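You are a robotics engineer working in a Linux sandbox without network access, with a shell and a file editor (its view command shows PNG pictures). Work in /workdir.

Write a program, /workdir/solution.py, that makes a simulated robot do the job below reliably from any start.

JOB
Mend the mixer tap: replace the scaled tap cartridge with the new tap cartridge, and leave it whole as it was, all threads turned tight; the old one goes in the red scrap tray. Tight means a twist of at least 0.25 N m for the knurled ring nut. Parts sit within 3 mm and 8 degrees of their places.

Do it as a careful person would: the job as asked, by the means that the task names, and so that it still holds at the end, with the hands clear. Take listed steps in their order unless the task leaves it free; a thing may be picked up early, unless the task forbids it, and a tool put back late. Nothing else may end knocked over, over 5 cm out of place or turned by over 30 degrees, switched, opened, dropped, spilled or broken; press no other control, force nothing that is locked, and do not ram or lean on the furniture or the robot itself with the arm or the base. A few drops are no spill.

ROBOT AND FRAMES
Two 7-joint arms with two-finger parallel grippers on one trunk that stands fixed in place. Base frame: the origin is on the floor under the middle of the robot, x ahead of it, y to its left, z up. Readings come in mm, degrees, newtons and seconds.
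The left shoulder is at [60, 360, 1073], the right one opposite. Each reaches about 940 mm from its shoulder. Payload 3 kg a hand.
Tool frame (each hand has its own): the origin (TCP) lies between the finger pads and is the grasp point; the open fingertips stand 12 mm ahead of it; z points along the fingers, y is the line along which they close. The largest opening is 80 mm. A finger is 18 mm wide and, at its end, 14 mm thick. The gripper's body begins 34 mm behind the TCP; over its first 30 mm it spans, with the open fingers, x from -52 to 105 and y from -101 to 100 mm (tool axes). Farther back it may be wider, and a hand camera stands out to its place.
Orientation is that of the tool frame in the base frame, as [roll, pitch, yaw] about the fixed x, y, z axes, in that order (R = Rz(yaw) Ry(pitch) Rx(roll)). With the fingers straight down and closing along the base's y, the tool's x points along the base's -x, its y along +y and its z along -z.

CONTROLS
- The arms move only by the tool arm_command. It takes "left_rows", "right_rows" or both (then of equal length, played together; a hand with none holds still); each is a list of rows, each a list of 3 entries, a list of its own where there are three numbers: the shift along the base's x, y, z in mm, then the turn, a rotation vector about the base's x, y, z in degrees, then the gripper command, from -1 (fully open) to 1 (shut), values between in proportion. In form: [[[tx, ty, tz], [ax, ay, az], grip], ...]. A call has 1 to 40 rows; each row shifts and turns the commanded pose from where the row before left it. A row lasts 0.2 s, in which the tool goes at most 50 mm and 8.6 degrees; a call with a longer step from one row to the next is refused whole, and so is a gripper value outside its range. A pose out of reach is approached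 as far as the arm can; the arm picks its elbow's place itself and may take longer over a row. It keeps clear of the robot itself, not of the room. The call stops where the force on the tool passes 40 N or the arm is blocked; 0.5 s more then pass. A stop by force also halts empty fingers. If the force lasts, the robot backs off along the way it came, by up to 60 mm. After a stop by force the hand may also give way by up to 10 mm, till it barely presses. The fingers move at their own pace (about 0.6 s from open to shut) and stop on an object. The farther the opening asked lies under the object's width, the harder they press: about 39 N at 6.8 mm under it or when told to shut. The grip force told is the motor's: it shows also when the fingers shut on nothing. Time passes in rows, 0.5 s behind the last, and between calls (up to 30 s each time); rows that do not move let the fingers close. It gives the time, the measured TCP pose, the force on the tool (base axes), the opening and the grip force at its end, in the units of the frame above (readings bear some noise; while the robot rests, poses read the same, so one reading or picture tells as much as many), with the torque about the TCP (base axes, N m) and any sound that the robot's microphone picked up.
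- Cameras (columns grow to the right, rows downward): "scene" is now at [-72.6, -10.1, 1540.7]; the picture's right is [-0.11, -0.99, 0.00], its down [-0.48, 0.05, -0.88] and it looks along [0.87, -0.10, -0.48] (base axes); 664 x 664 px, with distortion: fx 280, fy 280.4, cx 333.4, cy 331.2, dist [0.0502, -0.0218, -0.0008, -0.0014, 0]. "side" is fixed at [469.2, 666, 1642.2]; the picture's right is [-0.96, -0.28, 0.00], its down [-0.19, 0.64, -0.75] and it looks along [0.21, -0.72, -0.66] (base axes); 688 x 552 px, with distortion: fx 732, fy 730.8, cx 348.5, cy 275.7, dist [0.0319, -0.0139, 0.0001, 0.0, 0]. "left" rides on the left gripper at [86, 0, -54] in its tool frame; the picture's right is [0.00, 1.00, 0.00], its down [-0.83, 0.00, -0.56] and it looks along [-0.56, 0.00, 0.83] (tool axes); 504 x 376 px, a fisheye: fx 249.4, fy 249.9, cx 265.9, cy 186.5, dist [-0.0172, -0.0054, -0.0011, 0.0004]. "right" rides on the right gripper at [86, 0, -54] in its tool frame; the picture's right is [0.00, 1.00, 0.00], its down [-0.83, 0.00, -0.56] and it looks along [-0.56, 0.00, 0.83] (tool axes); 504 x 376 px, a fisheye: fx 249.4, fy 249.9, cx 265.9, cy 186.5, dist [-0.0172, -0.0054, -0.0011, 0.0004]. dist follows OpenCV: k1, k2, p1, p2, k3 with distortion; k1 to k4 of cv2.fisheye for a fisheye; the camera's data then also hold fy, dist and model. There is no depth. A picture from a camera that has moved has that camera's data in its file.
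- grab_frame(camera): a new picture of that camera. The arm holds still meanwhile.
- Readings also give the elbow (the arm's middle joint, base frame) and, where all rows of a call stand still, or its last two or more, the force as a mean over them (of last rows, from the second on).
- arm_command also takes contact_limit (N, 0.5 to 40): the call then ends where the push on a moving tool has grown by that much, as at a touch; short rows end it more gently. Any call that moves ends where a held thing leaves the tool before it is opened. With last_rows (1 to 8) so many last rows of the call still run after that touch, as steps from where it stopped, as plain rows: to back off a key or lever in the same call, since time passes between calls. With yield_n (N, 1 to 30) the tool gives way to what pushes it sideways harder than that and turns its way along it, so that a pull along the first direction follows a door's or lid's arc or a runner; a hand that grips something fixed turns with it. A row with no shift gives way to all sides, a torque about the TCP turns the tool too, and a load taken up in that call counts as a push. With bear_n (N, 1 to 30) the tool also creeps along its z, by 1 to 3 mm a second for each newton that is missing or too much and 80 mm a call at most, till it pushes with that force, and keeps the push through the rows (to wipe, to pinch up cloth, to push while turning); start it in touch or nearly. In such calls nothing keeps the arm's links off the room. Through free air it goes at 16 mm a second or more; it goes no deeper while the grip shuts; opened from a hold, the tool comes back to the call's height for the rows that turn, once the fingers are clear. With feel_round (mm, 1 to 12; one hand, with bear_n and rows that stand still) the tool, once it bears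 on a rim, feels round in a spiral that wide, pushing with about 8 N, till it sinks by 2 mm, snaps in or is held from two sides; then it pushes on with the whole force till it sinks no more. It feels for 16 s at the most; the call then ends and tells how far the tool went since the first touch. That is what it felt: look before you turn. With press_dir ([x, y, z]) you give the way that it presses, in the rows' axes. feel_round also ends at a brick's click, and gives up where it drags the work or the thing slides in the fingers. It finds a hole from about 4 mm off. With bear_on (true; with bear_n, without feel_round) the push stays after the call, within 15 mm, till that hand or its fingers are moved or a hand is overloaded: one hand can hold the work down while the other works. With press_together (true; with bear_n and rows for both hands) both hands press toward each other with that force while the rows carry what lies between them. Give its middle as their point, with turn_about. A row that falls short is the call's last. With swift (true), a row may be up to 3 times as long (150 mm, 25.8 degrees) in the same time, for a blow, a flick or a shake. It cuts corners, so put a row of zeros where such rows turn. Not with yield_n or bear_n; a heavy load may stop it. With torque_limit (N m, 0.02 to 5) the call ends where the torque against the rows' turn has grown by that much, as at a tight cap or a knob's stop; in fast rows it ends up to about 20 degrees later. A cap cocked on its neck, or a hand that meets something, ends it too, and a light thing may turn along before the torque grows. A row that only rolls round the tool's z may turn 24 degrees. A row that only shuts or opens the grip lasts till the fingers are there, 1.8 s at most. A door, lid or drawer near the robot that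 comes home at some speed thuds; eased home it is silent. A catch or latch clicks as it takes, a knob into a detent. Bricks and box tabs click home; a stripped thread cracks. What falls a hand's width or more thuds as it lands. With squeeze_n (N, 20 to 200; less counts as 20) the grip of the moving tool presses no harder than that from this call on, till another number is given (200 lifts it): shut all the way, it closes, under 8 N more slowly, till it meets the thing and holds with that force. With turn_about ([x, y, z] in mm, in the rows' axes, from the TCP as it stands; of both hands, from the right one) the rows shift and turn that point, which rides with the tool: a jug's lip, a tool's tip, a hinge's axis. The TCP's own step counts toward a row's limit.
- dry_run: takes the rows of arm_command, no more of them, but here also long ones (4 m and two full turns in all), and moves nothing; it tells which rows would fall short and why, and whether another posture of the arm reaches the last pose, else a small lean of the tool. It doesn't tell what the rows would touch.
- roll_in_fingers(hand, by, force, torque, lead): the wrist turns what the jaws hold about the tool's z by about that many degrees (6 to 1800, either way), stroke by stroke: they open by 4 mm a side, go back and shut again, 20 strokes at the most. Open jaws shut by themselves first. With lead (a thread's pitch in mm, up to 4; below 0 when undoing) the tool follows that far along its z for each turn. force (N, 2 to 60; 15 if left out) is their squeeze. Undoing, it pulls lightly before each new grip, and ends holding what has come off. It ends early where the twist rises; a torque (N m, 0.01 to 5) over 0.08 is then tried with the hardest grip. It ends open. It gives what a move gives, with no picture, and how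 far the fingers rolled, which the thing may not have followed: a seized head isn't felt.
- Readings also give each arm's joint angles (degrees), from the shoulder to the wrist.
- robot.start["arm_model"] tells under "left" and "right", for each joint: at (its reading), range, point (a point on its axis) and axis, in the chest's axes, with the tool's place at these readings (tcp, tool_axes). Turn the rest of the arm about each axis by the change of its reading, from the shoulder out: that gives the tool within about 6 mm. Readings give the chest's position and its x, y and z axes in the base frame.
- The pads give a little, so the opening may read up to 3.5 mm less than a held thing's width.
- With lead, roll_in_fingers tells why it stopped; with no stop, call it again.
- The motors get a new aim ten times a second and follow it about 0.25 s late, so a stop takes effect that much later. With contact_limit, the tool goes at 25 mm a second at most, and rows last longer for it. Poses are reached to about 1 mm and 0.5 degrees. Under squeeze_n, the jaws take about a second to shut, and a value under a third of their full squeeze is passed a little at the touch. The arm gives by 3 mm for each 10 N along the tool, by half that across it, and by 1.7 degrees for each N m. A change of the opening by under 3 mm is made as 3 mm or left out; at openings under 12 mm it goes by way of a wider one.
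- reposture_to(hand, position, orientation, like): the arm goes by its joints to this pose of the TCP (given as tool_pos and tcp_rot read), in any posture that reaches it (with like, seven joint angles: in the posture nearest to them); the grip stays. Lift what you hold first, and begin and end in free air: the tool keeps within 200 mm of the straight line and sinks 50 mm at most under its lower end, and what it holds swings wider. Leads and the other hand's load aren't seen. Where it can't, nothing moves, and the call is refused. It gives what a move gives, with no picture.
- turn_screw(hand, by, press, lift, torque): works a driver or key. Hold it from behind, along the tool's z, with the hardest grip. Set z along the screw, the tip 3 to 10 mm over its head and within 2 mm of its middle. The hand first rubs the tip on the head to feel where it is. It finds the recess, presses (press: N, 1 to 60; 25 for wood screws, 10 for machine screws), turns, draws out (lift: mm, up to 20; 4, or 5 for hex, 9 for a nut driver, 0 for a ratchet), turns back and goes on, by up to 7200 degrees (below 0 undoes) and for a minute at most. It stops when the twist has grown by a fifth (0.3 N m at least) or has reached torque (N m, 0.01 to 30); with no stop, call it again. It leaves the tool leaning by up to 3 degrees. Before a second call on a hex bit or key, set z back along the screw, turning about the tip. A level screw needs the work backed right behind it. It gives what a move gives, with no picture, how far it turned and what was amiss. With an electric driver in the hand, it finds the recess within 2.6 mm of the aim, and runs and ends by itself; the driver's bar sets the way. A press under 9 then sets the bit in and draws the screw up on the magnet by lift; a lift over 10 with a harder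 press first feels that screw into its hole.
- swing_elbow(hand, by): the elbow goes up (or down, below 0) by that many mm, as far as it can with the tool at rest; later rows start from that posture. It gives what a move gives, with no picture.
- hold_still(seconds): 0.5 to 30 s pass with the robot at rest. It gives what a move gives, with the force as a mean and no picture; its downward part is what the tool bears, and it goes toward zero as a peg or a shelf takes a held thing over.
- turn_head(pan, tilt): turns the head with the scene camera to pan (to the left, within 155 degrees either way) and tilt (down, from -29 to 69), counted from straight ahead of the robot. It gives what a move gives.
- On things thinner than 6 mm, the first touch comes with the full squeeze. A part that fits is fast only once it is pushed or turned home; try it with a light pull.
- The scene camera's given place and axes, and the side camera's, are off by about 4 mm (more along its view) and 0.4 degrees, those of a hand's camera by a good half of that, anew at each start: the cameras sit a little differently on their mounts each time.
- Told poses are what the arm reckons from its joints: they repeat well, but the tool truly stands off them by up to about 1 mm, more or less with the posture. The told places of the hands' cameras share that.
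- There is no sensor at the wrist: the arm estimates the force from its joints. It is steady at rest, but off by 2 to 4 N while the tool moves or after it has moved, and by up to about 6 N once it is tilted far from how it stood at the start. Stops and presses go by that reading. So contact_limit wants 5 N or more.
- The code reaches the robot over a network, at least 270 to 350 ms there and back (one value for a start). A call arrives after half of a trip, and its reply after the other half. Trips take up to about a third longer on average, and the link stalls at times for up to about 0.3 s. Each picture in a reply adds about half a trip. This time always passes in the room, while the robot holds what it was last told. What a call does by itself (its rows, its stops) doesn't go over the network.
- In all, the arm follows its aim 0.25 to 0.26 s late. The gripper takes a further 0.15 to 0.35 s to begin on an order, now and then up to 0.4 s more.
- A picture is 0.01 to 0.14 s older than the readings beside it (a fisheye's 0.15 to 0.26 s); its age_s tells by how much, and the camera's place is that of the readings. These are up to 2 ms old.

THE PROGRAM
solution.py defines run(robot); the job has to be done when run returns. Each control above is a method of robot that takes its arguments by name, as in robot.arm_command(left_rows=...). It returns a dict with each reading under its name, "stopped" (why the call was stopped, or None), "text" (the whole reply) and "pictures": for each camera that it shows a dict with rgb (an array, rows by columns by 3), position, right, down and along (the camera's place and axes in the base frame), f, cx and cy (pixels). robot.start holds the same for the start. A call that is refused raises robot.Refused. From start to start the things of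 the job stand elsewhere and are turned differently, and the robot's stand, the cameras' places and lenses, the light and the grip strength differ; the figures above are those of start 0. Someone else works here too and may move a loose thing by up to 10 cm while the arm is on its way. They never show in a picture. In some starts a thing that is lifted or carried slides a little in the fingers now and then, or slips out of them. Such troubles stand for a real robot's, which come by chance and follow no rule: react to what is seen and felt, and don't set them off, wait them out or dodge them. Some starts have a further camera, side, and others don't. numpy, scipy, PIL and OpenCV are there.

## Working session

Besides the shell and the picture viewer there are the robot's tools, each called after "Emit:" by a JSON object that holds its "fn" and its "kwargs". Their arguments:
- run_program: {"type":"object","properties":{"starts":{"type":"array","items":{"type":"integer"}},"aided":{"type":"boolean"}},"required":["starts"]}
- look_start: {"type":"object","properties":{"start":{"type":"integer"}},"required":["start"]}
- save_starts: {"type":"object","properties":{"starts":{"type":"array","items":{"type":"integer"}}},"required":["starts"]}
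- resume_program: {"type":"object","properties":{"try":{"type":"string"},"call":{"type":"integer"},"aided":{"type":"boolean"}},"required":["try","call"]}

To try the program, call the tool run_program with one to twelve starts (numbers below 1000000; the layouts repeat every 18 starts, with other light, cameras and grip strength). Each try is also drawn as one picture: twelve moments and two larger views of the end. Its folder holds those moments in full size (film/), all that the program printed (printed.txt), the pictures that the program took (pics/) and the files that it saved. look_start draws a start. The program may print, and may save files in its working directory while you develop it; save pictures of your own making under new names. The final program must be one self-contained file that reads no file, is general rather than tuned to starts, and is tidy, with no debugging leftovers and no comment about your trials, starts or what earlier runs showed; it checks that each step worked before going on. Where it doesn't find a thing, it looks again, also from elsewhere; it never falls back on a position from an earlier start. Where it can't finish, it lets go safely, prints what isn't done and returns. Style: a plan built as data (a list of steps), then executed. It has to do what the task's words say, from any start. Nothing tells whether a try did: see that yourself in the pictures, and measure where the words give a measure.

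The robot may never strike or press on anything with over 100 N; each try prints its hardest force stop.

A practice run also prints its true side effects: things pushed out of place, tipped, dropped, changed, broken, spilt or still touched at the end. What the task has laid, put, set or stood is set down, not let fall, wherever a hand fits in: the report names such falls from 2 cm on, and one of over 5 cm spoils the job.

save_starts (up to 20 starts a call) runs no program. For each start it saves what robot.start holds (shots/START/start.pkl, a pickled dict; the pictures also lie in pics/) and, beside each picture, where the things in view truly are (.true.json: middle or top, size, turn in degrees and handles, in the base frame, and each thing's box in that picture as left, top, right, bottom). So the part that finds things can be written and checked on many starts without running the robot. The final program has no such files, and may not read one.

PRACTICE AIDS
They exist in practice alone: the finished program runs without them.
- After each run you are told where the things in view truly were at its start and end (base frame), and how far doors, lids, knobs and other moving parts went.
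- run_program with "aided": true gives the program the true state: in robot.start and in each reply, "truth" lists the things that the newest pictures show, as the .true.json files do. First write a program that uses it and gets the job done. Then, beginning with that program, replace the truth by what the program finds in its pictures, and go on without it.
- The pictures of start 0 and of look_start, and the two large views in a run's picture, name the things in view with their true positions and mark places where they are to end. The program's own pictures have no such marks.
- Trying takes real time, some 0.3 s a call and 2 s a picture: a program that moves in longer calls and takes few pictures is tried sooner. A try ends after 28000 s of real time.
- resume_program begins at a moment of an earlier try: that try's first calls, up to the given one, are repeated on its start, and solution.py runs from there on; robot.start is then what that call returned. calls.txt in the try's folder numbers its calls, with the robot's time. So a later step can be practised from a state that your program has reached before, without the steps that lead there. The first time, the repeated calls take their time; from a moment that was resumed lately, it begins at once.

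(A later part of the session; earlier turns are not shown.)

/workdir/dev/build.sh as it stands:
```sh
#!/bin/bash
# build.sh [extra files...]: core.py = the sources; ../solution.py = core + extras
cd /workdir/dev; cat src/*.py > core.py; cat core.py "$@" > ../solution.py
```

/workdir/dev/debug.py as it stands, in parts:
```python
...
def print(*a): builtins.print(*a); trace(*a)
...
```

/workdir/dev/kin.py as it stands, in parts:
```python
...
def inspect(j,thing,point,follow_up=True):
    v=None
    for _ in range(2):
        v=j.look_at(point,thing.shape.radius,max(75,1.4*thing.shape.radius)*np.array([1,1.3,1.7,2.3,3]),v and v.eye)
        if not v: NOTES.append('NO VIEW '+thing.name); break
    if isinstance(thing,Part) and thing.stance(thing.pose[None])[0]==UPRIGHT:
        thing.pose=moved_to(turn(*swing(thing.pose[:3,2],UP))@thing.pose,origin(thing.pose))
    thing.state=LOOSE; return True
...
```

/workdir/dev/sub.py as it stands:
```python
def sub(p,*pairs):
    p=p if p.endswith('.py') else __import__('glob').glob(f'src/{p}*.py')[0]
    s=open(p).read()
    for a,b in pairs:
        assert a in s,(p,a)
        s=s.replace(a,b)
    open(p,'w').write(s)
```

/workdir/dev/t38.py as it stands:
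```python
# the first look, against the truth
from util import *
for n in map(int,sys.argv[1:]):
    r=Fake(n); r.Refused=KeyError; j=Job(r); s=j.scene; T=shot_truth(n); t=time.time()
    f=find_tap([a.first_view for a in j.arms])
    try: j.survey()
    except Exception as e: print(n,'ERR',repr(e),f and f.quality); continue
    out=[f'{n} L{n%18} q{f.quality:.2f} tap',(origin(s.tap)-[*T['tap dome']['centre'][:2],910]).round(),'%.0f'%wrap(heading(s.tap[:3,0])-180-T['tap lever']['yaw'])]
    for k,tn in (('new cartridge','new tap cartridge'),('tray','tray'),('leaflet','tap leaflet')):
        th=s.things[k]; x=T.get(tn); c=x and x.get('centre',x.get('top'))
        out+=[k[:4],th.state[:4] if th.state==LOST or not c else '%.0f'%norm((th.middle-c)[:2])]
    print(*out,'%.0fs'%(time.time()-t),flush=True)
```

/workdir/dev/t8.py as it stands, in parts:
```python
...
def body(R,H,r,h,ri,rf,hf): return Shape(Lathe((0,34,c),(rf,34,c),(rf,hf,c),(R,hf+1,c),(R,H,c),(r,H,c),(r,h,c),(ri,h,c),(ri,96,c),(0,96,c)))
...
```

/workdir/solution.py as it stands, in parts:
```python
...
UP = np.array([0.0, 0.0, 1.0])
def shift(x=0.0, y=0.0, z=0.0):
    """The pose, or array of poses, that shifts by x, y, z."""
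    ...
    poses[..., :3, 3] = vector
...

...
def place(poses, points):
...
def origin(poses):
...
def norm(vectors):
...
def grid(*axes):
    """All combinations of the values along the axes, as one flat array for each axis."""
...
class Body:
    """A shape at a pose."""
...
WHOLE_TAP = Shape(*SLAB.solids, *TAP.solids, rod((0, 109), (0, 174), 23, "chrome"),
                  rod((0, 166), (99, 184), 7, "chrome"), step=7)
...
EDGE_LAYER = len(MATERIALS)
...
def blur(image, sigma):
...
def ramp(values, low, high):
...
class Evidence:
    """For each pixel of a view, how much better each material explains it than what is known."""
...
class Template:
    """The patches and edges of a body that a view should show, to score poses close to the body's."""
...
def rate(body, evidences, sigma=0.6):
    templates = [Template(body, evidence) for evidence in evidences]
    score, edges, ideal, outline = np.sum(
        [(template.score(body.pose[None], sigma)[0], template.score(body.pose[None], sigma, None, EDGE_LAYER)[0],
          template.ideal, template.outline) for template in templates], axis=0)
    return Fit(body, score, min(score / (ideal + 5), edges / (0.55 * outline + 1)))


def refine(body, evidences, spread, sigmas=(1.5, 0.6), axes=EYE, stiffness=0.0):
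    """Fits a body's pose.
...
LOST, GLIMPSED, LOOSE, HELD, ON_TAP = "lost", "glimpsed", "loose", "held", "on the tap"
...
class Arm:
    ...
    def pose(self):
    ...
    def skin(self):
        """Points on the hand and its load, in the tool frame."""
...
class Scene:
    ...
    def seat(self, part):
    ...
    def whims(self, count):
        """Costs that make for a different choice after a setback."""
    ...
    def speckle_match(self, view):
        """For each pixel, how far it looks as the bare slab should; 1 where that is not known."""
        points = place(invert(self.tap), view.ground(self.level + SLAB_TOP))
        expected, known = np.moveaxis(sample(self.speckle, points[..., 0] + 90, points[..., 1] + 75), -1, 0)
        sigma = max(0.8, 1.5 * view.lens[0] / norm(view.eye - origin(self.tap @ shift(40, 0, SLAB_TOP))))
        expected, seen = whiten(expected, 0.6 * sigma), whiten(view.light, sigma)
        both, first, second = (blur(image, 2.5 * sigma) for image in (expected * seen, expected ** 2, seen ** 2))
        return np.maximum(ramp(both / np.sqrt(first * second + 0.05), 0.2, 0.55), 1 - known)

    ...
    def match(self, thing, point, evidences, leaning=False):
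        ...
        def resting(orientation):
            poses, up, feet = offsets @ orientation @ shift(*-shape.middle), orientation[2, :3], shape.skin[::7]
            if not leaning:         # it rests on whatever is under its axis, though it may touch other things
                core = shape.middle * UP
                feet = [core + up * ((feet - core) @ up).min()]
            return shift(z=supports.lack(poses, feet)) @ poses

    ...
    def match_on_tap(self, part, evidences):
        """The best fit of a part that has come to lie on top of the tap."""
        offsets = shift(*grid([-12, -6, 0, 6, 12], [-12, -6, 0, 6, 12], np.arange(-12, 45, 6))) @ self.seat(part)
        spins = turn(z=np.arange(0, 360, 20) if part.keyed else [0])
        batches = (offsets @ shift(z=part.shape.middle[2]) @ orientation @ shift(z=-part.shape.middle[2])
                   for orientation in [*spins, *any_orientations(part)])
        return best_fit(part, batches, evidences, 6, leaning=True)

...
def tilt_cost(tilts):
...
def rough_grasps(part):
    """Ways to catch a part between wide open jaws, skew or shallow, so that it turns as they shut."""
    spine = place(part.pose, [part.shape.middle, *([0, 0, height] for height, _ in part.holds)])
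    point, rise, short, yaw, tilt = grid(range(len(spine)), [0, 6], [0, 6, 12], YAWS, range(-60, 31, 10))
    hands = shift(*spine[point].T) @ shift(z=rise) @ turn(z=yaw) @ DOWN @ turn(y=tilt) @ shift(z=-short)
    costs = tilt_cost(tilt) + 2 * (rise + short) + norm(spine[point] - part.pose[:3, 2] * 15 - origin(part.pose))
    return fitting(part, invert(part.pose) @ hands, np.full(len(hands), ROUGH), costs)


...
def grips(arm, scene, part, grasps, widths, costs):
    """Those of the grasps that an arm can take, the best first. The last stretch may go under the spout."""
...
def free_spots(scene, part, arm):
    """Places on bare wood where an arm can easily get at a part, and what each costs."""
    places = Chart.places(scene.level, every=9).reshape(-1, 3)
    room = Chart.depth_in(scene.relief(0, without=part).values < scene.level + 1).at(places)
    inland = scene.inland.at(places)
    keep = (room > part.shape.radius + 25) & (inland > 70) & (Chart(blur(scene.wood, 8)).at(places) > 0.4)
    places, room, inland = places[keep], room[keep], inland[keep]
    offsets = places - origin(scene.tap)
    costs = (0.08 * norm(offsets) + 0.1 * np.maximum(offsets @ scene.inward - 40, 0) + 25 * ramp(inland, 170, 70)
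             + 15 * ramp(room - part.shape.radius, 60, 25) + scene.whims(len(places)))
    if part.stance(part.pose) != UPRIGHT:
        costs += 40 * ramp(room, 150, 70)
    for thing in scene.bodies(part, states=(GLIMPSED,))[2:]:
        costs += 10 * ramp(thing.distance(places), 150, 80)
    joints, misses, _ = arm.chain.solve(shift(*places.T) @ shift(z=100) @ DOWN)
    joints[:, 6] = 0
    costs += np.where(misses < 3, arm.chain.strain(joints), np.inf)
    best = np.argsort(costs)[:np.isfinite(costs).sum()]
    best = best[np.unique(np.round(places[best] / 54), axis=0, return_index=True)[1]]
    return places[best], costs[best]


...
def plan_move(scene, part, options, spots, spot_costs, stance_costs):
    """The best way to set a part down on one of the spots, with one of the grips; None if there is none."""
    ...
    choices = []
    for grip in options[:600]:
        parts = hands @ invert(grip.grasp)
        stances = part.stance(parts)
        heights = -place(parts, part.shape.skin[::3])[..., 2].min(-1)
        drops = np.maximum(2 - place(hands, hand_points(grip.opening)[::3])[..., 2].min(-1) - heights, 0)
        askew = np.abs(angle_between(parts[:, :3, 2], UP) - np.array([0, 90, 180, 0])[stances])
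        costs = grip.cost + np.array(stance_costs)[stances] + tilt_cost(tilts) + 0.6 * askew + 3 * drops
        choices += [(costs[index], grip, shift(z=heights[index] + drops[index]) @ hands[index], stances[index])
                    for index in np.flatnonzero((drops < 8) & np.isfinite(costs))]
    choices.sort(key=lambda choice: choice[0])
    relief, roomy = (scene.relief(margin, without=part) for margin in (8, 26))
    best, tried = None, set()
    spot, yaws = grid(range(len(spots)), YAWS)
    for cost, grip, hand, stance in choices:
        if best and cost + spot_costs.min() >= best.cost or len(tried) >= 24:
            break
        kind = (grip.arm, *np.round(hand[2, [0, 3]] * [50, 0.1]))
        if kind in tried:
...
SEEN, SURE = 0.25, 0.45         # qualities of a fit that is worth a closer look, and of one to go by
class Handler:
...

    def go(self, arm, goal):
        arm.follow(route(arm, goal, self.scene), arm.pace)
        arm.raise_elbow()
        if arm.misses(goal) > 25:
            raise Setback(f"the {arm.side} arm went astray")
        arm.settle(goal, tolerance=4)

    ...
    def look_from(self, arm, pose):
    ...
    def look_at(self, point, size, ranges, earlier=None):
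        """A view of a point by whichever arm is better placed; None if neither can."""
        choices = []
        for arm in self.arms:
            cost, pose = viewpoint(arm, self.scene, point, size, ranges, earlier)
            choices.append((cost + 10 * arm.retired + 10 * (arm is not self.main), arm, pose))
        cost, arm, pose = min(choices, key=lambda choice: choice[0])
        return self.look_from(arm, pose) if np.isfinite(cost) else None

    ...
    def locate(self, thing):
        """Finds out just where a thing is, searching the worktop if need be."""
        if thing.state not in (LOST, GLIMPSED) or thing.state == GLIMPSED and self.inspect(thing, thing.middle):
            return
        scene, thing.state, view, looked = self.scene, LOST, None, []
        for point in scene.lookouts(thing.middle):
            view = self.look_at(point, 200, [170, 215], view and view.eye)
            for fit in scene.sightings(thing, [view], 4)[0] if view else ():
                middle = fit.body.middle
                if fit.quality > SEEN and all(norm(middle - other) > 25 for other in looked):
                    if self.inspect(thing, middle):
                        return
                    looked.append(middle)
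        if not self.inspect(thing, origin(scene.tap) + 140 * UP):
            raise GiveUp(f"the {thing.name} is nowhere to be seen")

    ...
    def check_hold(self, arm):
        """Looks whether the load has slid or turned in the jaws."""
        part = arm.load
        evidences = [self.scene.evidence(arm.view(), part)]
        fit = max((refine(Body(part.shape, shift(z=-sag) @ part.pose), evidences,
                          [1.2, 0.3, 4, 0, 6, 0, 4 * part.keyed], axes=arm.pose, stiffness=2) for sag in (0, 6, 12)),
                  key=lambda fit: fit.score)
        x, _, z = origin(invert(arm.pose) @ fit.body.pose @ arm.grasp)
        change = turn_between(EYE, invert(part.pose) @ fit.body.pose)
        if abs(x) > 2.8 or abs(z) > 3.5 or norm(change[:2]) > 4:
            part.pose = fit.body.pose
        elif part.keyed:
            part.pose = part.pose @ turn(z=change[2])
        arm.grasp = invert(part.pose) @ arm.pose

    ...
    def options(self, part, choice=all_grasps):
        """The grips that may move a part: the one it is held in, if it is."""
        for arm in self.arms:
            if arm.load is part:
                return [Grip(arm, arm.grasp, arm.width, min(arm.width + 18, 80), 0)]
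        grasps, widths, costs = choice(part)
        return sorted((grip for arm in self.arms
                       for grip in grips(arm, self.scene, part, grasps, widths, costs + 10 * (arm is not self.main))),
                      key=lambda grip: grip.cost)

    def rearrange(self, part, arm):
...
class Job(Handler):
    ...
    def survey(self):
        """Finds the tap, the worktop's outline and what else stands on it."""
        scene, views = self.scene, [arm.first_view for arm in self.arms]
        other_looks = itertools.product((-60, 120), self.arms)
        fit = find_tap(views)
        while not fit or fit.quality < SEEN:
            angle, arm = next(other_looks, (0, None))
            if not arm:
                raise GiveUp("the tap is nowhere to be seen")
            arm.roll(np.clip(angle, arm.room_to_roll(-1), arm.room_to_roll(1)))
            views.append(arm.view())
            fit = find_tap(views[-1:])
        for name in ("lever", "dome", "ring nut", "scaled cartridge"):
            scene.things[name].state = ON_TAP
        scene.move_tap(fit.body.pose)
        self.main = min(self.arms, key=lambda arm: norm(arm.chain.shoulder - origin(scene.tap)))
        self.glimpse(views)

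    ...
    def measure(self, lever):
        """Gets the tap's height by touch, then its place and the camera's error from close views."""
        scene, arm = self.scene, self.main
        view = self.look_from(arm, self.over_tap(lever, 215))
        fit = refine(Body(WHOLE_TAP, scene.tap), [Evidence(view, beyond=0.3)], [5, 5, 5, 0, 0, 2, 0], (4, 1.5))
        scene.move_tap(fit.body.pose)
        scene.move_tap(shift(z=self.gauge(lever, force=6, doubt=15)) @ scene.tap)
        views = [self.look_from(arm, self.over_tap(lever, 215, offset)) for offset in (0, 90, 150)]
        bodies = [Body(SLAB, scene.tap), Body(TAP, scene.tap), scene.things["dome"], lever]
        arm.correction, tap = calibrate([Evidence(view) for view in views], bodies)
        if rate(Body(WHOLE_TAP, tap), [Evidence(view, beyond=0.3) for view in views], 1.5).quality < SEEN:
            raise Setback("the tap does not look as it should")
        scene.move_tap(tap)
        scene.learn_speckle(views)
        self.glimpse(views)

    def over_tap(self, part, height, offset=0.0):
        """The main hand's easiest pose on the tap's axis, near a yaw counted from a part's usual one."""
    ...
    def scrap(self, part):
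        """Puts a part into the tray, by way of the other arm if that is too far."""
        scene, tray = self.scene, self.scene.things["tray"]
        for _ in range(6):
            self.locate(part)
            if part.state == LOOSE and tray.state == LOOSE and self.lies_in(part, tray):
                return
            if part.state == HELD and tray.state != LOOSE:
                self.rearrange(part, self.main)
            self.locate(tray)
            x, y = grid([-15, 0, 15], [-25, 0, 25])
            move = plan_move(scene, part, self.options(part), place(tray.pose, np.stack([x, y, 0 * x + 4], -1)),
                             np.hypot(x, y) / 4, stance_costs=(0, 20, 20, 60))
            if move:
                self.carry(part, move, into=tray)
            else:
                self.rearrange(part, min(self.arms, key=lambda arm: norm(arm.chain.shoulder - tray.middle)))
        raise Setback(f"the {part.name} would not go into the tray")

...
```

```bash
cd /workdir/dev; python3 - <<'E'
from sub import sub
sub('20',("""    templates = [Template(body, evidence) for evidence in evidences]
    score, edges, ideal, outline = np.sum(
        [(template.score(body.pose[None], sigma)[0], template.score(body.pose[None], sigma, None, EDGE_LAYER)[0],
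          template.ideal, template.outline) for template in templates], axis=0)
""","""    templates, poses = [Template(body, evidence) for evidence in evidences], body.pose[None]
    score, edges, ideal, outline = np.sum(
        [(template.score(poses, sigma)[0], template.score(poses, sigma, first_layer=EDGE_LAYER)[0],
          template.ideal, template.outline) for template in templates], axis=0)
"""))
sub('40',("""        both, first, second = (blur(image, 2.5 * sigma) for image in (expected * seen, expected ** 2, seen ** 2))
""","""        products = expected * seen, expected ** 2, seen ** 2
        both, first, second = (blur(image, 2.5 * sigma) for image in products)
"""),("""            poses, up, feet = offsets @ orientation @ shift(*-shape.middle), orientation[2, :3], shape.skin[::7]
            if not leaning:         # it rests on whatever is under its axis, though it may touch other things
                core = shape.middle * UP
""","""            poses, feet = offsets @ orientation @ shift(*-shape.middle), shape.skin[::7]
            if not leaning:         # it rests on whatever is under its axis, though it may touch other things
                core, up = shape.middle * UP, orientation[2, :3]
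"""),("""        offsets = shift(*grid([-12, -6, 0, 6, 12], [-12, -6, 0, 6, 12], np.arange(-12, 45, 6))) @ self.seat(part)
""","""        offsets = shift(*grid(range(-12, 13, 6), range(-12, 13, 6), range(-12, 45, 6))) @ self.seat(part)
"""))
sub('50',("""    costs = tilt_cost(tilt) + 2 * (rise + short) + norm(spine[point] - part.pose[:3, 2] * 15 - origin(part.pose))
""","""    costs = tilt_cost(tilt) + 2 * (rise + short) + norm(spine[point] - place(part.pose, 15 * UP))
"""),("""    costs = (0.08 * norm(offsets) + 0.1 * np.maximum(offsets @ scene.inward - 40, 0) + 25 * ramp(inland, 170, 70)
             + 15 * ramp(room - part.shape.radius, 60, 25) + scene.whims(len(places)))
""","""    costs = 0.08 * norm(offsets) + 0.1 * np.maximum(offsets @ scene.inward - 40, 0) + scene.whims(len(places))
    costs += 25 * ramp(inland, 170, 70) + 15 * ramp(room - part.shape.radius, 60, 25)
"""),("""        choices += [(costs[index], grip, shift(z=heights[index] + drops[index]) @ hands[index], stances[index])
                    for index in np.flatnonzero((drops < 8) & np.isfinite(costs))]
""","""        lowered = shift(z=heights + drops) @ hands
        choices += [(costs[index], grip, lowered[index], stances[index])
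                    for index in np.flatnonzero((drops < 8) & np.isfinite(costs))]
"""))
sub('60',("""        if thing.state not in (LOST, GLIMPSED) or thing.state == GLIMPSED and self.inspect(thing, thing.middle):
            return
""","""        if thing.state not in (LOST, GLIMPSED):
            return
        if thing.state == GLIMPSED and self.inspect(thing, thing.middle):
            return
"""),("""        fit = max((refine(Body(part.shape, shift(z=-sag) @ part.pose), evidences,
                          [1.2, 0.3, 4, 0, 6, 0, 4 * part.keyed], axes=arm.pose, stiffness=2) for sag in (0, 6, 12)),
                  key=lambda fit: fit.score)
""","""        spread = [1.2, 0.3, 4, 0, 6, 0, 4 * part.keyed]
        fit = max((refine(Body(part.shape, shift(z=-sag) @ part.pose), evidences, spread, axes=arm.pose,
                          stiffness=2) for sag in (0, 6, 12)), key=lambda fit: fit.score)
"""),("""        return sorted((grip for arm in self.arms
                       for grip in grips(arm, self.scene, part, grasps, widths, costs + 10 * (arm is not self.main))),
                      key=lambda grip: grip.cost)
""","""        found = [grip for arm in self.arms
                 for grip in grips(arm, self.scene, part, grasps, widths, costs + 10 * (arm is not self.main))]
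        return sorted(found, key=lambda grip: grip.cost)
"""),("""                 for grip in grips(arm, self.scene, part, grasps, widths, costs + 10 * (arm is not self.main))]
""","""                 for grip in grips(arm, self.scene, part, grasps, widths, costs + self.reluctance(arm))]
"""),("""            choices.append((cost + 10 * arm.retired + 10 * (arm is not self.main), arm, pose))
""","""            choices.append((cost + 10 * arm.retired + self.reluctance(arm), arm, pose))
"""),("""    def go(self, arm, goal):
""","""    def reluctance(self, arm):
        \"\"\"The cost of using an arm other than the main one.\"\"\"
        return 0 if arm is self.main else 10

    def go(self, arm, goal):
"""))
sub('70',("""        view = self.look_from(arm, self.over_tap(lever, 215))
        fit = refine(Body(WHOLE_TAP, scene.tap), [Evidence(view, beyond=0.3)], [5, 5, 5, 0, 0, 2, 0], (4, 1.5))
""","""        evidence = Evidence(self.look_from(arm, self.over_tap(lever, 215)), beyond=0.3)
        fit = refine(Body(WHOLE_TAP, scene.tap), [evidence], [5, 5, 5, 0, 0, 2, 0], (4, 1.5))
"""),("""            move = plan_move(scene, part, self.options(part), place(tray.pose, np.stack([x, y, 0 * x + 4], -1)),
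                             np.hypot(x, y) / 4, stance_costs=(0, 20, 20, 60))
""","""            spots = place(tray.pose, np.stack([x, y, 0 * x + 4], -1))
            move = plan_move(scene, part, self.options(part), spots, np.hypot(x, y) / 4, (0, 20, 20, 60))
"""),("while not fit or fit.quality < SEEN:","while not fit or fit.quality < 0.8 * SEEN:"))
E
./build.sh; awk 'length>110{print FILENAME":"FNR": "$0}' src/*.py; python3 - <<'E'
import ast,re
src=open('/workdir/solution.py').read(); t=ast.parse(src)
names=[n.name for n in ast.walk(t) if isinstance(n,(ast.FunctionDef,ast.ClassDef))]+[x.id for n in t.body if isinstance(n,ast.Assign) for tg in n.targets for x in ast.walk(tg) if isinstance(x,ast.Name)]
print('unused:',[n for n in set(names) if len(re.findall(r'\b'+n+r'\b',src))<2 and not n.startswith('__')])
for f in ast.walk(t):
    if isinstance(f,ast.FunctionDef):
        st={x.id for x in ast.walk(f) if isinstance(x,ast.Name) and isinstance(x.ctx,ast.Store)}|{a.arg for a in f.args.args}
        ld={x.id for x in ast.walk(f) if isinstance(x,ast.Name) and isinstance(x.ctx,ast.Load)}
        if st-ld-{'_','self'}: print(f.name,st-ld-{'_','self'})
print(len(src.split('\n')), [w for w in ('truth','open(','pickle','debug','trial','start 0') if w in src])
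E
python3 kin.py 0 2 8 | cut -c1-120; python3 t24.py 5 12
```

```text
unused: ['run']
edges {'eye'}
2003 ['trial']
0 5s cab 60 [ -6. 259.] +89 [102. 280.] [ 12. 442.] +89
2 5s cab 60 [-81. 269.] [197. -63.] [ 395. -387.]
8 10s cab 60 [ -6. 255.] [ -78. -192.] [ 12. 438.]
1.0
```

```bash
cd /workdir/dev; sed -i 's/\btrials\b/samples/g' src/20_vision.py; ./build.sh; grep -c "trial" ../solution.py; awk 'length>110' ../solution.py; python3 t38.py 2001; md5sum ../solution.py; tail -14 ../solution.py
```

```text
0
2001 L3 q0.49 tap [ 2. -2.  1.] -0 new  2 tray 3 leaf glim 9s
0cb41e2dcf3b27d3e3d6e12319783c11  ../solution.py


def run(robot):
    job = Job(robot)
    for index, (what, action, *names) in enumerate(PLAN):
        print(what)
        try:
            job.insist(action, *(job.scene.things[name] for name in names))
        except GiveUp as reason:
            print(f"Stopping, as {reason}. Not done: " + "; ".join(step[0] for step in PLAN[index:]) + ".")
            with contextlib.suppress(GiveUp):
                job.insist(Job.let_go)
            return
    print("The tap is mended.")
```

Emit:
{"fn": "run_program", "kwargs": {"starts": [10008,10009,10010,10011,10012,10013,10014,10015,10016,10017,10018,10019], "aided": false}}

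```text
start 10008: the program ran to its end; ended at 482 s after 189 calls; force stops 0; side effects: none; picture: runs/033_start10008/film.png
truly, at the start (base frame, mm): new tap cartridge middle [621.0, 25.0, 945.0], turned -126.0 degrees; tap dome middle [698.0, 150.0, 1036.0], turned -90.0 degrees; tap lever middle [698.0, 189.0, 1077.0], turned -90.0 degrees; tray top [622.0, -149.0, 914.0], turned -79.0 degrees; red scrap tray middle [622.0, -149.0, 922.0], turned -79.0 degrees
truly, at the end (base frame, mm): new tap cartridge middle [697.0, 149.0, 1041.0], turned -89.0 degrees; tap dome middle [698.0, 150.0, 1036.0], turned 11.0 degrees; tap lever middle [698.0, 189.0, 1077.0], turned -89.0 degrees; scaled tap cartridge middle [621.0, -150.0, 949.0], turned -90.0 degrees; tray top [622.0, -149.0, 914.0], turned -79.0 degrees
truly, parts that move: top left new kitchen units drawer slides from 0 (shut) to 475 (open) mm: 0 at the start, 0 to 0 on the way, 0 at the end; second left new kitchen units drawer slides from 0 (shut) to 475 (open) mm: 0 at the start, 0 to 0 on the way, 0 at the end; top right new kitchen units drawer slides from 0 (shut) to 475 (open) mm: 0 at the start, 0 to 0 on the way, 0 at the end; second right new kitchen units drawer slides from 0 (shut) to 475 (open) mm: 0 at the start, 0 to 0 on the way, 0 at the end
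find the tap and the things around it
measure where the tap stands
pull off the lever
pull off the dome
unscrew the ring nut
put the scaled cartridge into the tray
seat the new cartridge
screw the ring nut tight
push the dome on
  setback: the dome is not where it was
push the lever on
clear the hands
The tap is mended.

start 10009: the program ran to its end; ended at 468 s after 181 calls; force stops 0; side effects: none; picture: runs/033_start10009/film.png
truly, at the start (base frame, mm): new tap cartridge middle [727.0, 3.0, 945.0], turned 156.0 degrees; tap dome middle [748.0, 150.0, 1036.0], turned -90.0 degrees; tap lever middle [748.0, 189.0, 1077.0], turned -90.0 degrees; tray top [778.0, -201.0, 914.0], turned -125.0 degrees; red scrap tray middle [778.0, -201.0, 922.0], turned -125.0 degrees
truly, at the end (base frame, mm): new tap cartridge middle [747.0, 149.0, 1041.0], turned -89.0 degrees; tap dome middle [748.0, 150.0, 1036.0], turned -90.0 degrees; tap lever middle [747.0, 189.0, 1077.0], turned -89.0 degrees; scaled tap cartridge middle [758.0, -188.0, 949.0], turned -30.0 degrees; tray top [778.0, -201.0, 914.0], turned -125.0 degrees
truly, parts that move: top left new kitchen units drawer slides from 0 (shut) to 475 (open) mm: 0 at the start, 0 to 0 on the way, 0 at the end; second left new kitchen units drawer slides from 0 (shut) to 475 (open) mm: 0 at the start, 0 to 0 on the way, 0 at the end; top right new kitchen units drawer slides from 0 (shut) to 475 (open) mm: 0 at the start, 0 to 0 on the way, 0 at the end; second right new kitchen units drawer slides from 0 (shut) to 475 (open) mm: 0 at the start, 0 to 0 on the way, 0 at the end
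find the tap and the things around it
measure where the tap stands
pull off the lever
pull off the dome
unscrew the ring nut
put the scaled cartridge into the tray
seat the new cartridge
screw the ring nut tight
push the dome on
push the lever on
clear the hands
The tap is mended.

start 10010: the program ran to its end; ended at 558 s after 220 calls; force stops 0; side effects: none; picture: runs/033_start10010/film.png
truly, at the start (base frame, mm): new tap cartridge middle [486.0, 403.0, 945.0], turned 83.0 degrees; tap dome middle [387.0, 529.0, 1036.0], turned -45.0 degrees; tap lever middle [359.0, 557.0, 1077.0], turned -45.0 degrees; tray top [638.0, 284.0, 914.0], turned -29.0 degrees
truly, at the end (base frame, mm): new tap cartridge middle [387.0, 528.0, 1041.0], turned -44.0 degrees; tap dome middle [387.0, 529.0, 1036.0], turned -55.0 degrees; tap lever middle [359.0, 557.0, 1077.0], turned -44.0 degrees; scaled tap cartridge middle [636.0, 283.0, 949.0], turned -45.0 degrees; tray top [638.0, 284.0, 914.0], turned -29.0 degrees
truly, parts that move: top left new kitchen units drawer slides from 0 (shut) to 475 (open) mm: 0 at the start, 0 to 0 on the way, 0 at the end; second left new kitchen units drawer slides from 0 (shut) to 475 (open) mm: 0 at the start, 0 to 0 on the way, 0 at the end; top right new kitchen units drawer slides from 0 (shut) to 475 (open) mm: 0 at the start, 0 to 0 on the way, 0 at the end; second right new kitchen units drawer slides from 0 (shut) to 475 (open) mm: 0 at the start, 0 to 0 on the way, 0 at the end
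find the tap and the things around it
measure where the tap stands
pull off the lever
pull off the dome
unscrew the ring nut
put the scaled cartridge into the tray
seat the new cartridge
screw the ring nut tight
push the dome on
push the lever on
  setback: the lever is not where it was
clear the hands
The tap is mended.

start 10011: the program ran to its end; ended at 498 s after 186 calls; force stops 0; side effects: none; picture: runs/033_start10011/film.png
truly, at the start (base frame, mm): new tap cartridge middle [580.0, -25.0, 945.0], turned -76.0 degrees; tap dome middle [698.0, 100.0, 1036.0], turned -90.0 degrees; tap lever middle [698.0, 139.0, 1077.0], turned -90.0 degrees; tray top [762.0, -166.0, 914.0], turned -87.0 degrees; red scrap tray middle [762.0, -166.0, 922.0], turned -87.0 degrees
truly, at the end (base frame, mm): new tap cartridge middle [697.0, 99.0, 1041.0], turned -90.0 degrees; tap dome middle [698.0, 100.0, 1036.0], turned -90.0 degrees; tap lever middle [697.0, 139.0, 1077.0], turned -89.0 degrees; scaled tap cartridge middle [764.0, -165.0, 949.0], turned -91.0 degrees; tray top [762.0, -166.0, 914.0], turned -87.0 degrees
truly, parts that move: top left new kitchen units drawer slides from 0 (shut) to 475 (open) mm: 0 at the start, 0 to 0 on the way, 0 at the end; second left new kitchen units drawer slides from 0 (shut) to 475 (open) mm: 0 at the start, 0 to 0 on the way, 0 at the end; top right new kitchen units drawer slides from 0 (shut) to 475 (open) mm: 0 at the start, 0 to 0 on the way, 0 at the end; second right new kitchen units drawer slides from 0 (shut) to 475 (open) mm: 0 at the start, 0 to 0 on the way, 0 at the end
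find the tap and the things around it
measure where the tap stands
pull off the lever
pull off the dome
unscrew the ring nut
put the scaled cartridge into the tray
seat the new cartridge
screw the ring nut tight
push the dome on
push the lever on
clear the hands
The tap is mended.

start 10012: the program ran to its end; ended at 484 s after 189 calls; force stops 0; side effects: none; picture: runs/033_start10012/film.png
truly, at the start (base frame, mm): new tap cartridge middle [522.0, -117.0, 945.0], turned -145.0 degrees; tap dome middle [648.0, 50.0, 1036.0], turned -90.0 degrees; tap lever middle [648.0, 89.0, 1077.0], turned -90.0 degrees; tray top [657.0, -194.0, 914.0], turned -113.0 degrees; red scrap tray middle [657.0, -194.0, 922.0], turned -113.0 degrees; tap leaflet middle [888.0, 178.0, 1043.0], turned -74.0 degrees
truly, at the end (base frame, mm): new tap cartridge middle [647.0, 49.0, 1041.0], turned -91.0 degrees; tap dome middle [648.0, 50.0, 1036.0], turned -90.0 degrees; tap lever middle [649.0, 89.0, 1077.0], turned -91.0 degrees; scaled tap cartridge middle [657.0, -194.0, 949.0], turned -119.0 degrees; tray top [657.0, -194.0, 914.0], turned -113.0 degrees
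truly, parts that move: top left new kitchen units drawer slides from 0 (shut) to 475 (open) mm: 0 at the start, 0 to 0 on the way, 0 at the end; second left new kitchen units drawer slides from 0 (shut) to 475 (open) mm: 0 at the start, 0 to 0 on the way, 0 at the end; third left new kitchen units drawer slides from 0 (shut) to 475 (open) mm: 0 at the start, 0 to 0 on the way, 0 at the end; top right new kitchen units drawer slides from 0 (shut) to 475 (open) mm: 0 at the start, 0 to 0 on the way, 0 at the end
find the tap and the things around it
measure where the tap stands
pull off the lever
pull off the dome
unscrew the ring nut
put the scaled cartridge into the tray
seat the new cartridge
screw the ring nut tight
push the dome on
push the lever on
clear the hands
The tap is mended.

start 10013: the program ran to its end; ended at 514 s after 195 calls; force stops 0; side effects: none; picture: runs/033_start10013/film.png
truly, at the start (base frame, mm): new tap cartridge middle [728.0, -123.0, 945.0], turned -166.0 degrees; tap dome middle [648.0, 50.0, 1036.0], turned -90.0 degrees; tap lever middle [648.0, 89.0, 1077.0], turned -90.0 degrees; tray top [679.0, -265.0, 914.0], turned -90.0 degrees; red scrap tray middle [679.0, -265.0, 922.0], turned -90.0 degrees
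truly, at the end (base frame, mm): new tap cartridge middle [647.0, 50.0, 1041.0], turned -92.0 degrees; tap dome middle [648.0, 50.0, 1036.0], turned -90.0 degrees; tap lever middle [648.0, 89.0, 1077.0], turned -90.0 degrees; scaled tap cartridge middle [680.0, -264.0, 949.0], turned -120.0 degrees; tray top [679.0, -265.0, 914.0], turned -90.0 degrees
truly, parts that move: top left new kitchen units drawer slides from 0 (shut) to 475 (open) mm: 0 at the start, 0 to 0 on the way, 0 at the end; second left new kitchen units drawer slides from 0 (shut) to 475 (open) mm: 0 at the start, 0 to 0 on the way, 0 at the end; top right new kitchen units drawer slides from 0 (shut) to 475 (open) mm: 0 at the start, 0 to 0 on the way, 0 at the end; second right new kitchen units drawer slides from 0 (shut) to 475 (open) mm: 0 at the start, 0 to 0 on the way, 0 at the end; third left new kitchen units drawer slides from 0 (shut) to 475 (open) mm: 0 at the start, 0 to 0 on the way, 0 at the end
find the tap and the things around it
measure where the tap stands
pull off the lever
pull off the dome
unscrew the ring nut
put the scaled cartridge into the tray
seat the new cartridge
  setback: the key of the new cartridge is on another side
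screw the ring nut tight
push the dome on
push the lever on
clear the hands
The tap is mended.

start 10014: the program ran to its end; ended at 493 s after 192 calls; force stops 0; side effects: none; picture: runs/033_start10014/film.png
truly, at the start (base frame, mm): new tap cartridge middle [657.0, -48.0, 945.0], turned -9.0 degrees; tap dome middle [698.0, 100.0, 1036.0], turned -90.0 degrees; tap lever middle [698.0, 140.0, 1077.0], turned -90.0 degrees; tray top [808.0, -236.0, 914.0], turned -99.0 degrees
truly, at the end (base frame, mm): new tap cartridge middle [697.0, 100.0, 1041.0], turned -89.0 degrees; tap dome middle [698.0, 100.0, 1036.0], turned -90.0 degrees; tap lever middle [697.0, 140.0, 1077.0], turned -89.0 degrees; scaled tap cartridge middle [806.0, -237.0, 949.0], turned -90.0 degrees; tray top [808.0, -236.0, 914.0], turned -99.0 degrees
truly, parts that move: top left new kitchen units drawer slides from 0 (shut) to 475 (open) mm: 0 at the start, 0 to 0 on the way, 0 at the end; second left new kitchen units drawer slides from 0 (shut) to 475 (open) mm: 0 at the start, 0 to 0 on the way, 0 at the end; top right new kitchen units drawer slides from 0 (shut) to 475 (open) mm: 0 at the start, 0 to 0 on the way, 0 at the end; second right new kitchen units drawer slides from 0 (shut) to 475 (open) mm: 0 at the start, 0 to 0 on the way, 0 at the end
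find the tap and the things around it
measure where the tap stands
pull off the lever
pull off the dome
unscrew the ring nut
put the scaled cartridge into the tray
seat the new cartridge
screw the ring nut tight
push the dome on
push the lever on
clear the hands
The tap is mended.

start 10015: the program ran to its end; ended at 536 s after 200 calls; force stops 0; side effects: none; picture: runs/033_start10015/film.png
truly, at the start (base frame, mm): new tap cartridge middle [650.0, -45.0, 945.0], turned 78.0 degrees; tap dome middle [698.0, 100.0, 1036.0], turned -90.0 degrees; tap lever middle [698.0, 140.0, 1077.0], turned -90.0 degrees; tray top [783.0, -155.0, 914.0], turned -2.0 degrees
truly, at the end (base frame, mm): new tap cartridge middle [697.0, 100.0, 1041.0], turned -89.0 degrees; tap dome middle [698.0, 100.0, 1036.0], turned -90.0 degrees; tap lever middle [698.0, 140.0, 1077.0], turned -89.0 degrees; scaled tap cartridge middle [784.0, -155.0, 949.0], turned -90.0 degrees; tray top [783.0, -155.0, 914.0], turned -2.0 degrees
truly, parts that move: top left new kitchen units drawer slides from 0 (shut) to 475 (open) mm: 0 at the start, 0 to 0 on the way, 0 at the end; second left new kitchen units drawer slides from 0 (shut) to 475 (open) mm: 0 at the start, 0 to 0 on the way, 0 at the end; top right new kitchen units drawer slides from 0 (shut) to 475 (open) mm: 0 at the start, 0 to 0 on the way, 0 at the end; second right new kitchen units drawer slides from 0 (shut) to 475 (open) mm: 0 at the start, 0 to 0 on the way, 0 at the end
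find the tap and the things around it
measure where the tap stands
pull off the lever
pull off the dome
unscrew the ring nut
put the scaled cartridge into the tray
seat the new cartridge
screw the ring nut tight
push the dome on
push the lever on
  setback: the lever is not where it was
clear the hands
The tap is mended.

start 10016: the program ran to its end; ended at 520 s after 201 calls; force stops 0; side effects: none; picture: runs/033_start10016/film.png
truly, at the start (base frame, mm): new tap cartridge middle [729.0, -100.0, 945.0], turned 99.0 degrees; tap dome middle [698.0, 100.0, 1036.0], turned -90.0 degrees; tap lever middle [698.0, 140.0, 1077.0], turned -90.0 degrees; tray top [778.0, -247.0, 914.0], turned -122.0 degrees; red scrap tray middle [778.0, -247.0, 922.0], turned -122.0 degrees
truly, at the end (base frame, mm): new tap cartridge middle [697.0, 100.0, 1041.0], turned -91.0 degrees; tap dome middle [698.0, 100.0, 1036.0], turned -101.0 degrees; tap lever middle [698.0, 140.0, 1077.0], turned -89.0 degrees; scaled tap cartridge middle [777.0, -248.0, 949.0], turned -90.0 degrees; tray top [778.0, -247.0, 914.0], turned -122.0 degrees
truly, parts that move: top left new kitchen units drawer slides from 0 (shut) to 475 (open) mm: 0 at the start, 0 to 0 on the way, 0 at the end; second left new kitchen units drawer slides from 0 (shut) to 475 (open) mm: 0 at the start, 0 to 0 on the way, 0 at the end; top right new kitchen units drawer slides from 0 (shut) to 475 (open) mm: 0 at the start, 0 to 0 on the way, 0 at the end; second right new kitchen units drawer slides from 0 (shut) to 475 (open) mm: 0 at the start, 0 to 0 on the way, 0 at the end
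find the tap and the things around it
measure where the tap stands
pull off the lever
pull off the dome
unscrew the ring nut
put the scaled cartridge into the tray
seat the new cartridge
screw the ring nut tight
push the dome on
push the lever on
clear the hands
The tap is mended.

start 10017: the program ran to its end; ended at 513 s after 197 calls; force stops 0; side effects: none; picture: runs/033_start10017/film.png
truly, at the start (base frame, mm): new tap cartridge middle [650.0, 5.0, 945.0], turned -117.0 degrees; tap dome middle [648.0, 150.0, 1036.0], turned -90.0 degrees; tap lever middle [648.0, 189.0, 1077.0], turned -90.0 degrees; tray top [637.0, -191.0, 914.0], turned -5.0 degrees
truly, at the end (base frame, mm): new tap cartridge middle [647.0, 149.0, 1041.0], turned -88.0 degrees; tap dome middle [648.0, 150.0, 1036.0], turned -90.0 degrees; tap lever middle [647.0, 189.0, 1077.0], turned -88.0 degrees; scaled tap cartridge middle [637.0, -191.0, 949.0], turned -120.0 degrees; tray top [637.0, -191.0, 914.0], turned -5.0 degrees
truly, parts that move: top left new kitchen units drawer slides from 0 (shut) to 475 (open) mm: 0 at the start, 0 to 0 on the way, 0 at the end; second left new kitchen units drawer slides from 0 (shut) to 475 (open) mm: 0 at the start, 0 to 0 on the way, 0 at the end; top right new kitchen units drawer slides from 0 (shut) to 475 (open) mm: 0 at the start, 0 to 0 on the way, 0 at the end; second right new kitchen units drawer slides from 0 (shut) to 475 (open) mm: 0 at the start, 0 to 0 on the way, 0 at the end
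find the tap and the things around it
measure where the tap stands
pull off the lever
pull off the dome
unscrew the ring nut
put the scaled cartridge into the tray
seat the new cartridge
screw the ring nut tight
push the dome on
push the lever on
  setback: the lever slipped
clear the hands
The tap is mended.

start 10018: the program ran to its end; ended at 510 s after 188 calls; force stops 0; side effects: none; picture: runs/033_start10018/film.png
truly, at the start (base frame, mm): new tap cartridge middle [522.0, 143.0, 945.0], turned 116.0 degrees; tap dome middle [648.0, 150.0, 1036.0], turned -90.0 degrees; tap lever middle [648.0, 189.0, 1077.0], turned -90.0 degrees; tray top [614.0, -97.0, 914.0], turned 173.0 degrees
truly, at the end (base frame, mm): new tap cartridge middle [647.0, 149.0, 1041.0], turned -90.0 degrees; tap dome middle [648.0, 150.0, 1036.0], turned -90.0 degrees; tap lever middle [648.0, 189.0, 1077.0], turned -90.0 degrees; scaled tap cartridge middle [613.0, -97.0, 949.0], turned -93.0 degrees; tray top [614.0, -97.0, 914.0], turned 173.0 degrees
truly, parts that move: top left new kitchen units drawer slides from 0 (shut) to 475 (open) mm: 0 at the start, 0 to 0 on the way, 0 at the end; second left new kitchen units drawer slides from 0 (shut) to 475 (open) mm: 0 at the start, 0 to 0 on the way, 0 at the end; top right new kitchen units drawer slides from 0 (shut) to 475 (open) mm: 0 at the start, 0 to 0 on the way, 0 at the end
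find the tap and the things around it
measure where the tap stands
pull off the lever
pull off the dome
unscrew the ring nut
put the scaled cartridge into the tray
seat the new cartridge
screw the ring nut tight
push the dome on
push the lever on
  setback: the lever is not where it was
clear the hands
The tap is mended.

start 10019: the program ran to its end; ended at 627 s after 237 calls; force stops 0; side effects: none; picture: runs/033_start10019/film.png
truly, at the start (base frame, mm): new tap cartridge middle [554.0, 99.0, 945.0], turned -66.0 degrees; tap dome middle [648.0, 150.0, 1036.0], turned -90.0 degrees; tap lever middle [648.0, 190.0, 1077.0], turned -90.0 degrees; tray top [651.0, -52.0, 914.0], turned -86.0 degrees; red scrap tray middle [651.0, -52.0, 922.0], turned -86.0 degrees
truly, at the end (base frame, mm): new tap cartridge middle [647.0, 150.0, 1041.0], turned -89.0 degrees; tap dome middle [648.0, 150.0, 1036.0], turned -90.0 degrees; tap lever middle [648.0, 190.0, 1077.0], turned -89.0 degrees; scaled tap cartridge middle [650.0, -51.0, 949.0], turned -90.0 degrees; tray top [651.0, -52.0, 914.0], turned -86.0 degrees
truly, parts that move: top left new kitchen units drawer slides from 0 (shut) to 475 (open) mm: 0 at the start, 0 to 0 on the way, 0 at the end; second left new kitchen units drawer slides from 0 (shut) to 475 (open) mm: 0 at the start, 0 to 0 on the way, 0 at the end; third left new kitchen units drawer slides from 0 (shut) to 475 (open) mm: 0 at the start, 0 to 0 on the way, 0 at the end; top right new kitchen units drawer slides from 0 (shut) to 475 (open) mm: 0 at the start, 0 to 0 on the way, 0 at the end
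find the tap and the things around it
measure where the tap stands
pull off the lever
pull off the dome
unscrew the ring nut
put the scaled cartridge into the tray
  setback: the scaled cartridge slipped
  setback: the jaws did not get hold of the scaled cartridge
  setback: the jaws did not get hold of the scaled cartridge
  setback: the jaws did not get hold of the scaled cartridge
  setback: the jaws did not get hold of the scaled cartridge
  setback: the jaws did not get hold of the scaled cartridge
  setback: the jaws did not get hold of the scaled cartridge
  setback: the jaws did not get hold of the scaled cartridge
  setback: the jaws did not get hold of the scaled cartridge
  setback: the jaws did not get hold of the scaled cartridge
seat the new cartridge
screw the ring nut tight
push the dome on
push the lever on
clear the hands
The tap is mended.
```

```bash
cd /workdir/dev; cp ../solution.py /workdir/dev/final_033.py; ls ../runs/033_start10019/pics | grep png | tr '\n' ' '; ./build.sh debug.py; sed -n '/^pull off the dome/,/^unscrew/p;/^push the dome/,/^push the lever/p' ../runs/028_start41/trace.txt | grep -v "refine\|^ *>" | cut -c1-150
```

```text
000_left.png 000_right.png 000_scene.png 000_side.png 004_left.png 014_left.png 016_left.png 019_left.png 033_left.png 046_left.png 090_left.png 093_left.png 095_left.png 105_left.png 107_left.png 170_left.png 174_left.png 177_left.png 179_left.png 181_left.png 186_left.png 200_left.png 204_left.png 243_left.png 247_left.png 261_left.png 266_left.png pull off the dome
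  #24 t71 l n17  [648.7, 50.0, 1089.1] yaw -0.2 tilt 0.2 F [-0.3, -0.7, 1.0] Tz 0.07 w 77.6  
  #25 t74 l n12 {'contact_limit': 8} [647.3, 49.9, 1044.4] yaw -0.3 tilt 0.2 F [-0.6, 0.0, 0.3] Tz 0.01 w 77.6  
  #26 t76 l n1  [647.4, 49.8, 1044.7] yaw -0.3 tilt 0.2 F [0.0, 0.3, 0.6] Tz -0.02 w 51.2  
  #27 t80 l n12 {'contact_limit': 40} [647.3, 50.2, 1069.5] yaw -0.3 tilt 0.3 F [-1.1, -0.2, 0.6] Tz -0.03 w 51.2  ['heard: pop']
    plan_move 1 grips 65 spots 0.2s ('left', 'w', 51.2, 'grasp', array([-0. ,  0.1, 25.5]), 'picktilt 0', array([763.9, 304. , 935.7]), 'tilt 0', 'sta
    #28 t86 l n27  [764.6, 303.2, 965.8] yaw 0.1 tilt 0.1 F [0.4, -0.2, -0.3] Tz -0.01 w 50.8  
    #29 t90 l n11 {'contact_limit': 6} [763.3, 304.1, 936.3] yaw 0.1 tilt 0.4 F [-0.8, 0.4, 1.0] Tz -0.11 w 50.8 STOP the force on the tool changed by
    #30 t91 l n1  [763.4, 305.0, 936.3] yaw 0.1 tilt 0.4 F [-0.9, 0.3, 1.0] Tz -0.12 w 68.7  
    #31 t92 l n3  [763.0, 304.4, 980.9] yaw 0.1 tilt 0.4 F [-0.6, 0.1, 0.9] Tz 0.05 w 68.7  
    < confirm None dome [763.4 304.3 927.4] tilt 0 yaw -89.9 | TRUE#32 [764.0, 305.0, 927.0] tilt 0 yaw -82.0 loose
unscrew the ring nut
push the dome on
    #159 t418 l n16  [763.6, 304.2, 980.9] yaw -0.3 tilt 0.4 F [-1.0, 0.3, 2.2] Tz 0.14 w 77.4  
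    < confirm None dome [763.4 304.3 927.4] tilt 0 yaw -89.9 | TRUE#160 [764.0, 305.0, 927.0] tilt 0 yaw -82.0 loose
    #161 t422 l n12 {'contact_limit': 8} [763.5, 303.9, 933.5] yaw 0.1 tilt 0.1 F [-1.2, 0.0, 0.4] Tz 0.01 w 77.4  
    #162 t423 l n2  [763.4, 304.1, 935.3] yaw 0.1 tilt 0.0 F [-0.9, 0.0, 0.5] Tz -0.05 w 77.4  
    #163 t425 l n1  [763.3, 304.1, 935.1] yaw 0.3 tilt 0.4 F [-1.1, 0.3, 0.8] Tz -0.08 w 50.8  
  #164 t431 l n26  [647.1, 50.5, 1111.6] yaw -0.1 tilt 0.1 F [-0.4, -0.2, 1.4] Tz -0.04 w 50.5  
  < check_hold None dome [ 647.3   50.6 1100.1] tilt 1 yaw -90.1 | TRUE#165 [647.0, 51.0, 1101.0] tilt 1 yaw -79.0 held
  #166 t434 l n5  [646.9, 50.6, 1082.5] yaw -0.1 tilt 0.5 F [-0.3, -0.6, 1.2] Tz -0.09 w 50.5  
  #167 t435 l n2  [646.9, 50.6, 1082.6] yaw -0.1 tilt 0.4 F [-0.2, -0.5, 1.2] Tz -0.09 w 50.5  
  #168 t436 l n2  [646.8, 49.4, 1082.0] yaw -0.1 tilt 0.4 F [0.3, -0.7, 1.0] Tz -0.02 w 50.5  
  #169 t439 l n12 {'contact_limit': 7} [647.5, 49.6, 1048.6] yaw -0.1 tilt 0.7 F [-0.9, 0.6, 1.1] Tz -0.11 w 50.5  
  #170 t442 l n8 {'bear_n': 10} [647.9, 49.3, 1048.1] yaw -0.1 tilt 0.7 F [-2.7, 1.7, 10.8] Tz -0.02 w 50.5  
  #171 t444 l n8 {'bear_n': 22} [647.9, 49.7, 1046.8] yaw -0.1 tilt 0.9 F [-5.4, 3.2, 21.7] Tz 0.07 w 50.5  ['heard: snap']
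  #172 t446 l n1  [647.9, 49.7, 1046.8] yaw -0.1 tilt 0.8 F [-1.4, 0.4, 1.2] Tz 0.07 w 64.5  
#173 t448 l n3  [647.1, 49.4, 1080.5] yaw -0.1 tilt 0.8 F [-1.2, -0.9, 1.5] Tz -0.05 w 64.5  
  #174 t450 l n5  [647.2, 50.2, 1082.5] yaw -0.1 tilt 0.5 F [-0.5, -0.5, 1.2] Tz 0.0 w 64.5  
  #175 t451 l n1  [647.3, 50.4, 1082.6] yaw -0.1 tilt 0.5 F [-0.5, -0.5, 1.2] Tz 0.0 w 29.5  
  #176 t454 l n8 {'contact_limit': 6} [647.3, 49.9, 1065.4] yaw 0.0 tilt 0.2 F [-0.6, -0.2, 2.3] Tz 0.04 w 29.5 STOP the force on the tool changed by 
  #177 t456 l n8 {'bear_n': 25} [647.2, 49.9, 1065.3] yaw -0.0 tilt 0.2 F [-3.9, 0.5, 25.3] Tz 0.04 w 29.5  
  #178 t458 l n3  [647.4, 50.5, 1096.4] yaw -0.4 tilt 0.3 F [0.3, -0.9, 0.7] Tz -0.09 w 29.5  
< gauge 0.2999999999999545 dome [ 647.5   50.1 1036.4] tilt 0 yaw -90.1 | TRUE#165 [647.0, 51.0, 1101.0] tilt 1 yaw -79.0 on the tap
push the lever on
```

Emit:
{"fn": "run_program", "kwargs": {"starts": [10019], "aided": true}}

```text
start 10019: the program ran to its end; ended at 382 s after 132 calls; force stops 0; side effects: mt nut on the floor; picture: runs/034_start10019/film.png
truly, at the start (base frame, mm): new tap cartridge middle [554.0, 99.0, 945.0], turned -66.0 degrees; tap dome middle [648.0, 150.0, 1036.0], turned -90.0 degrees; tap lever middle [648.0, 190.0, 1077.0], turned -90.0 degrees; tray top [651.0, -52.0, 914.0], turned -86.0 degrees; red scrap tray middle [651.0, -52.0, 922.0], turned -86.0 degrees
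truly, at the end (base frame, mm): new tap cartridge middle [554.0, 99.0, 945.0], turned -66.0 degrees; tap dome middle [744.0, 488.0, 927.0], turned -110.0 degrees; tap lever middle [663.0, 451.0, 930.0], turned -93.0 degrees; scaled tap cartridge middle [647.0, 150.0, 1041.0], turned -90.0 degrees; tray top [651.0, -52.0, 914.0], turned -86.0 degrees
truly, parts that move: top left new kitchen units drawer slides from 0 (shut) to 475 (open) mm: 0 at the start, 0 to 0 on the way, 0 at the end; second left new kitchen units drawer slides from 0 (shut) to 475 (open) mm: 0 at the start, 0 to 0 on the way, 0 at the end; top right new kitchen units drawer slides from 0 (shut) to 475 (open) mm: 0 at the start, 0 to 0 on the way, 0 at the end; second right new kitchen units drawer slides from 0 (shut) to 475 (open) mm: 0 at the start, 0 to 0 on the way, 0 at the end
find the tap and the things around it
measure where the tap stands
pull off the lever
pull off the dome
  setback: the dome slipped
unscrew the ring nut
  setback: the ring nut slipped
Stopping, as the ring nut is nowhere to be seen. Not done: unscrew the ring nut; put the scaled cartridge into the tray; seat the new cartridge; screw the ring nut tight; push the dome on; push the lever on; clear the hands.
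```

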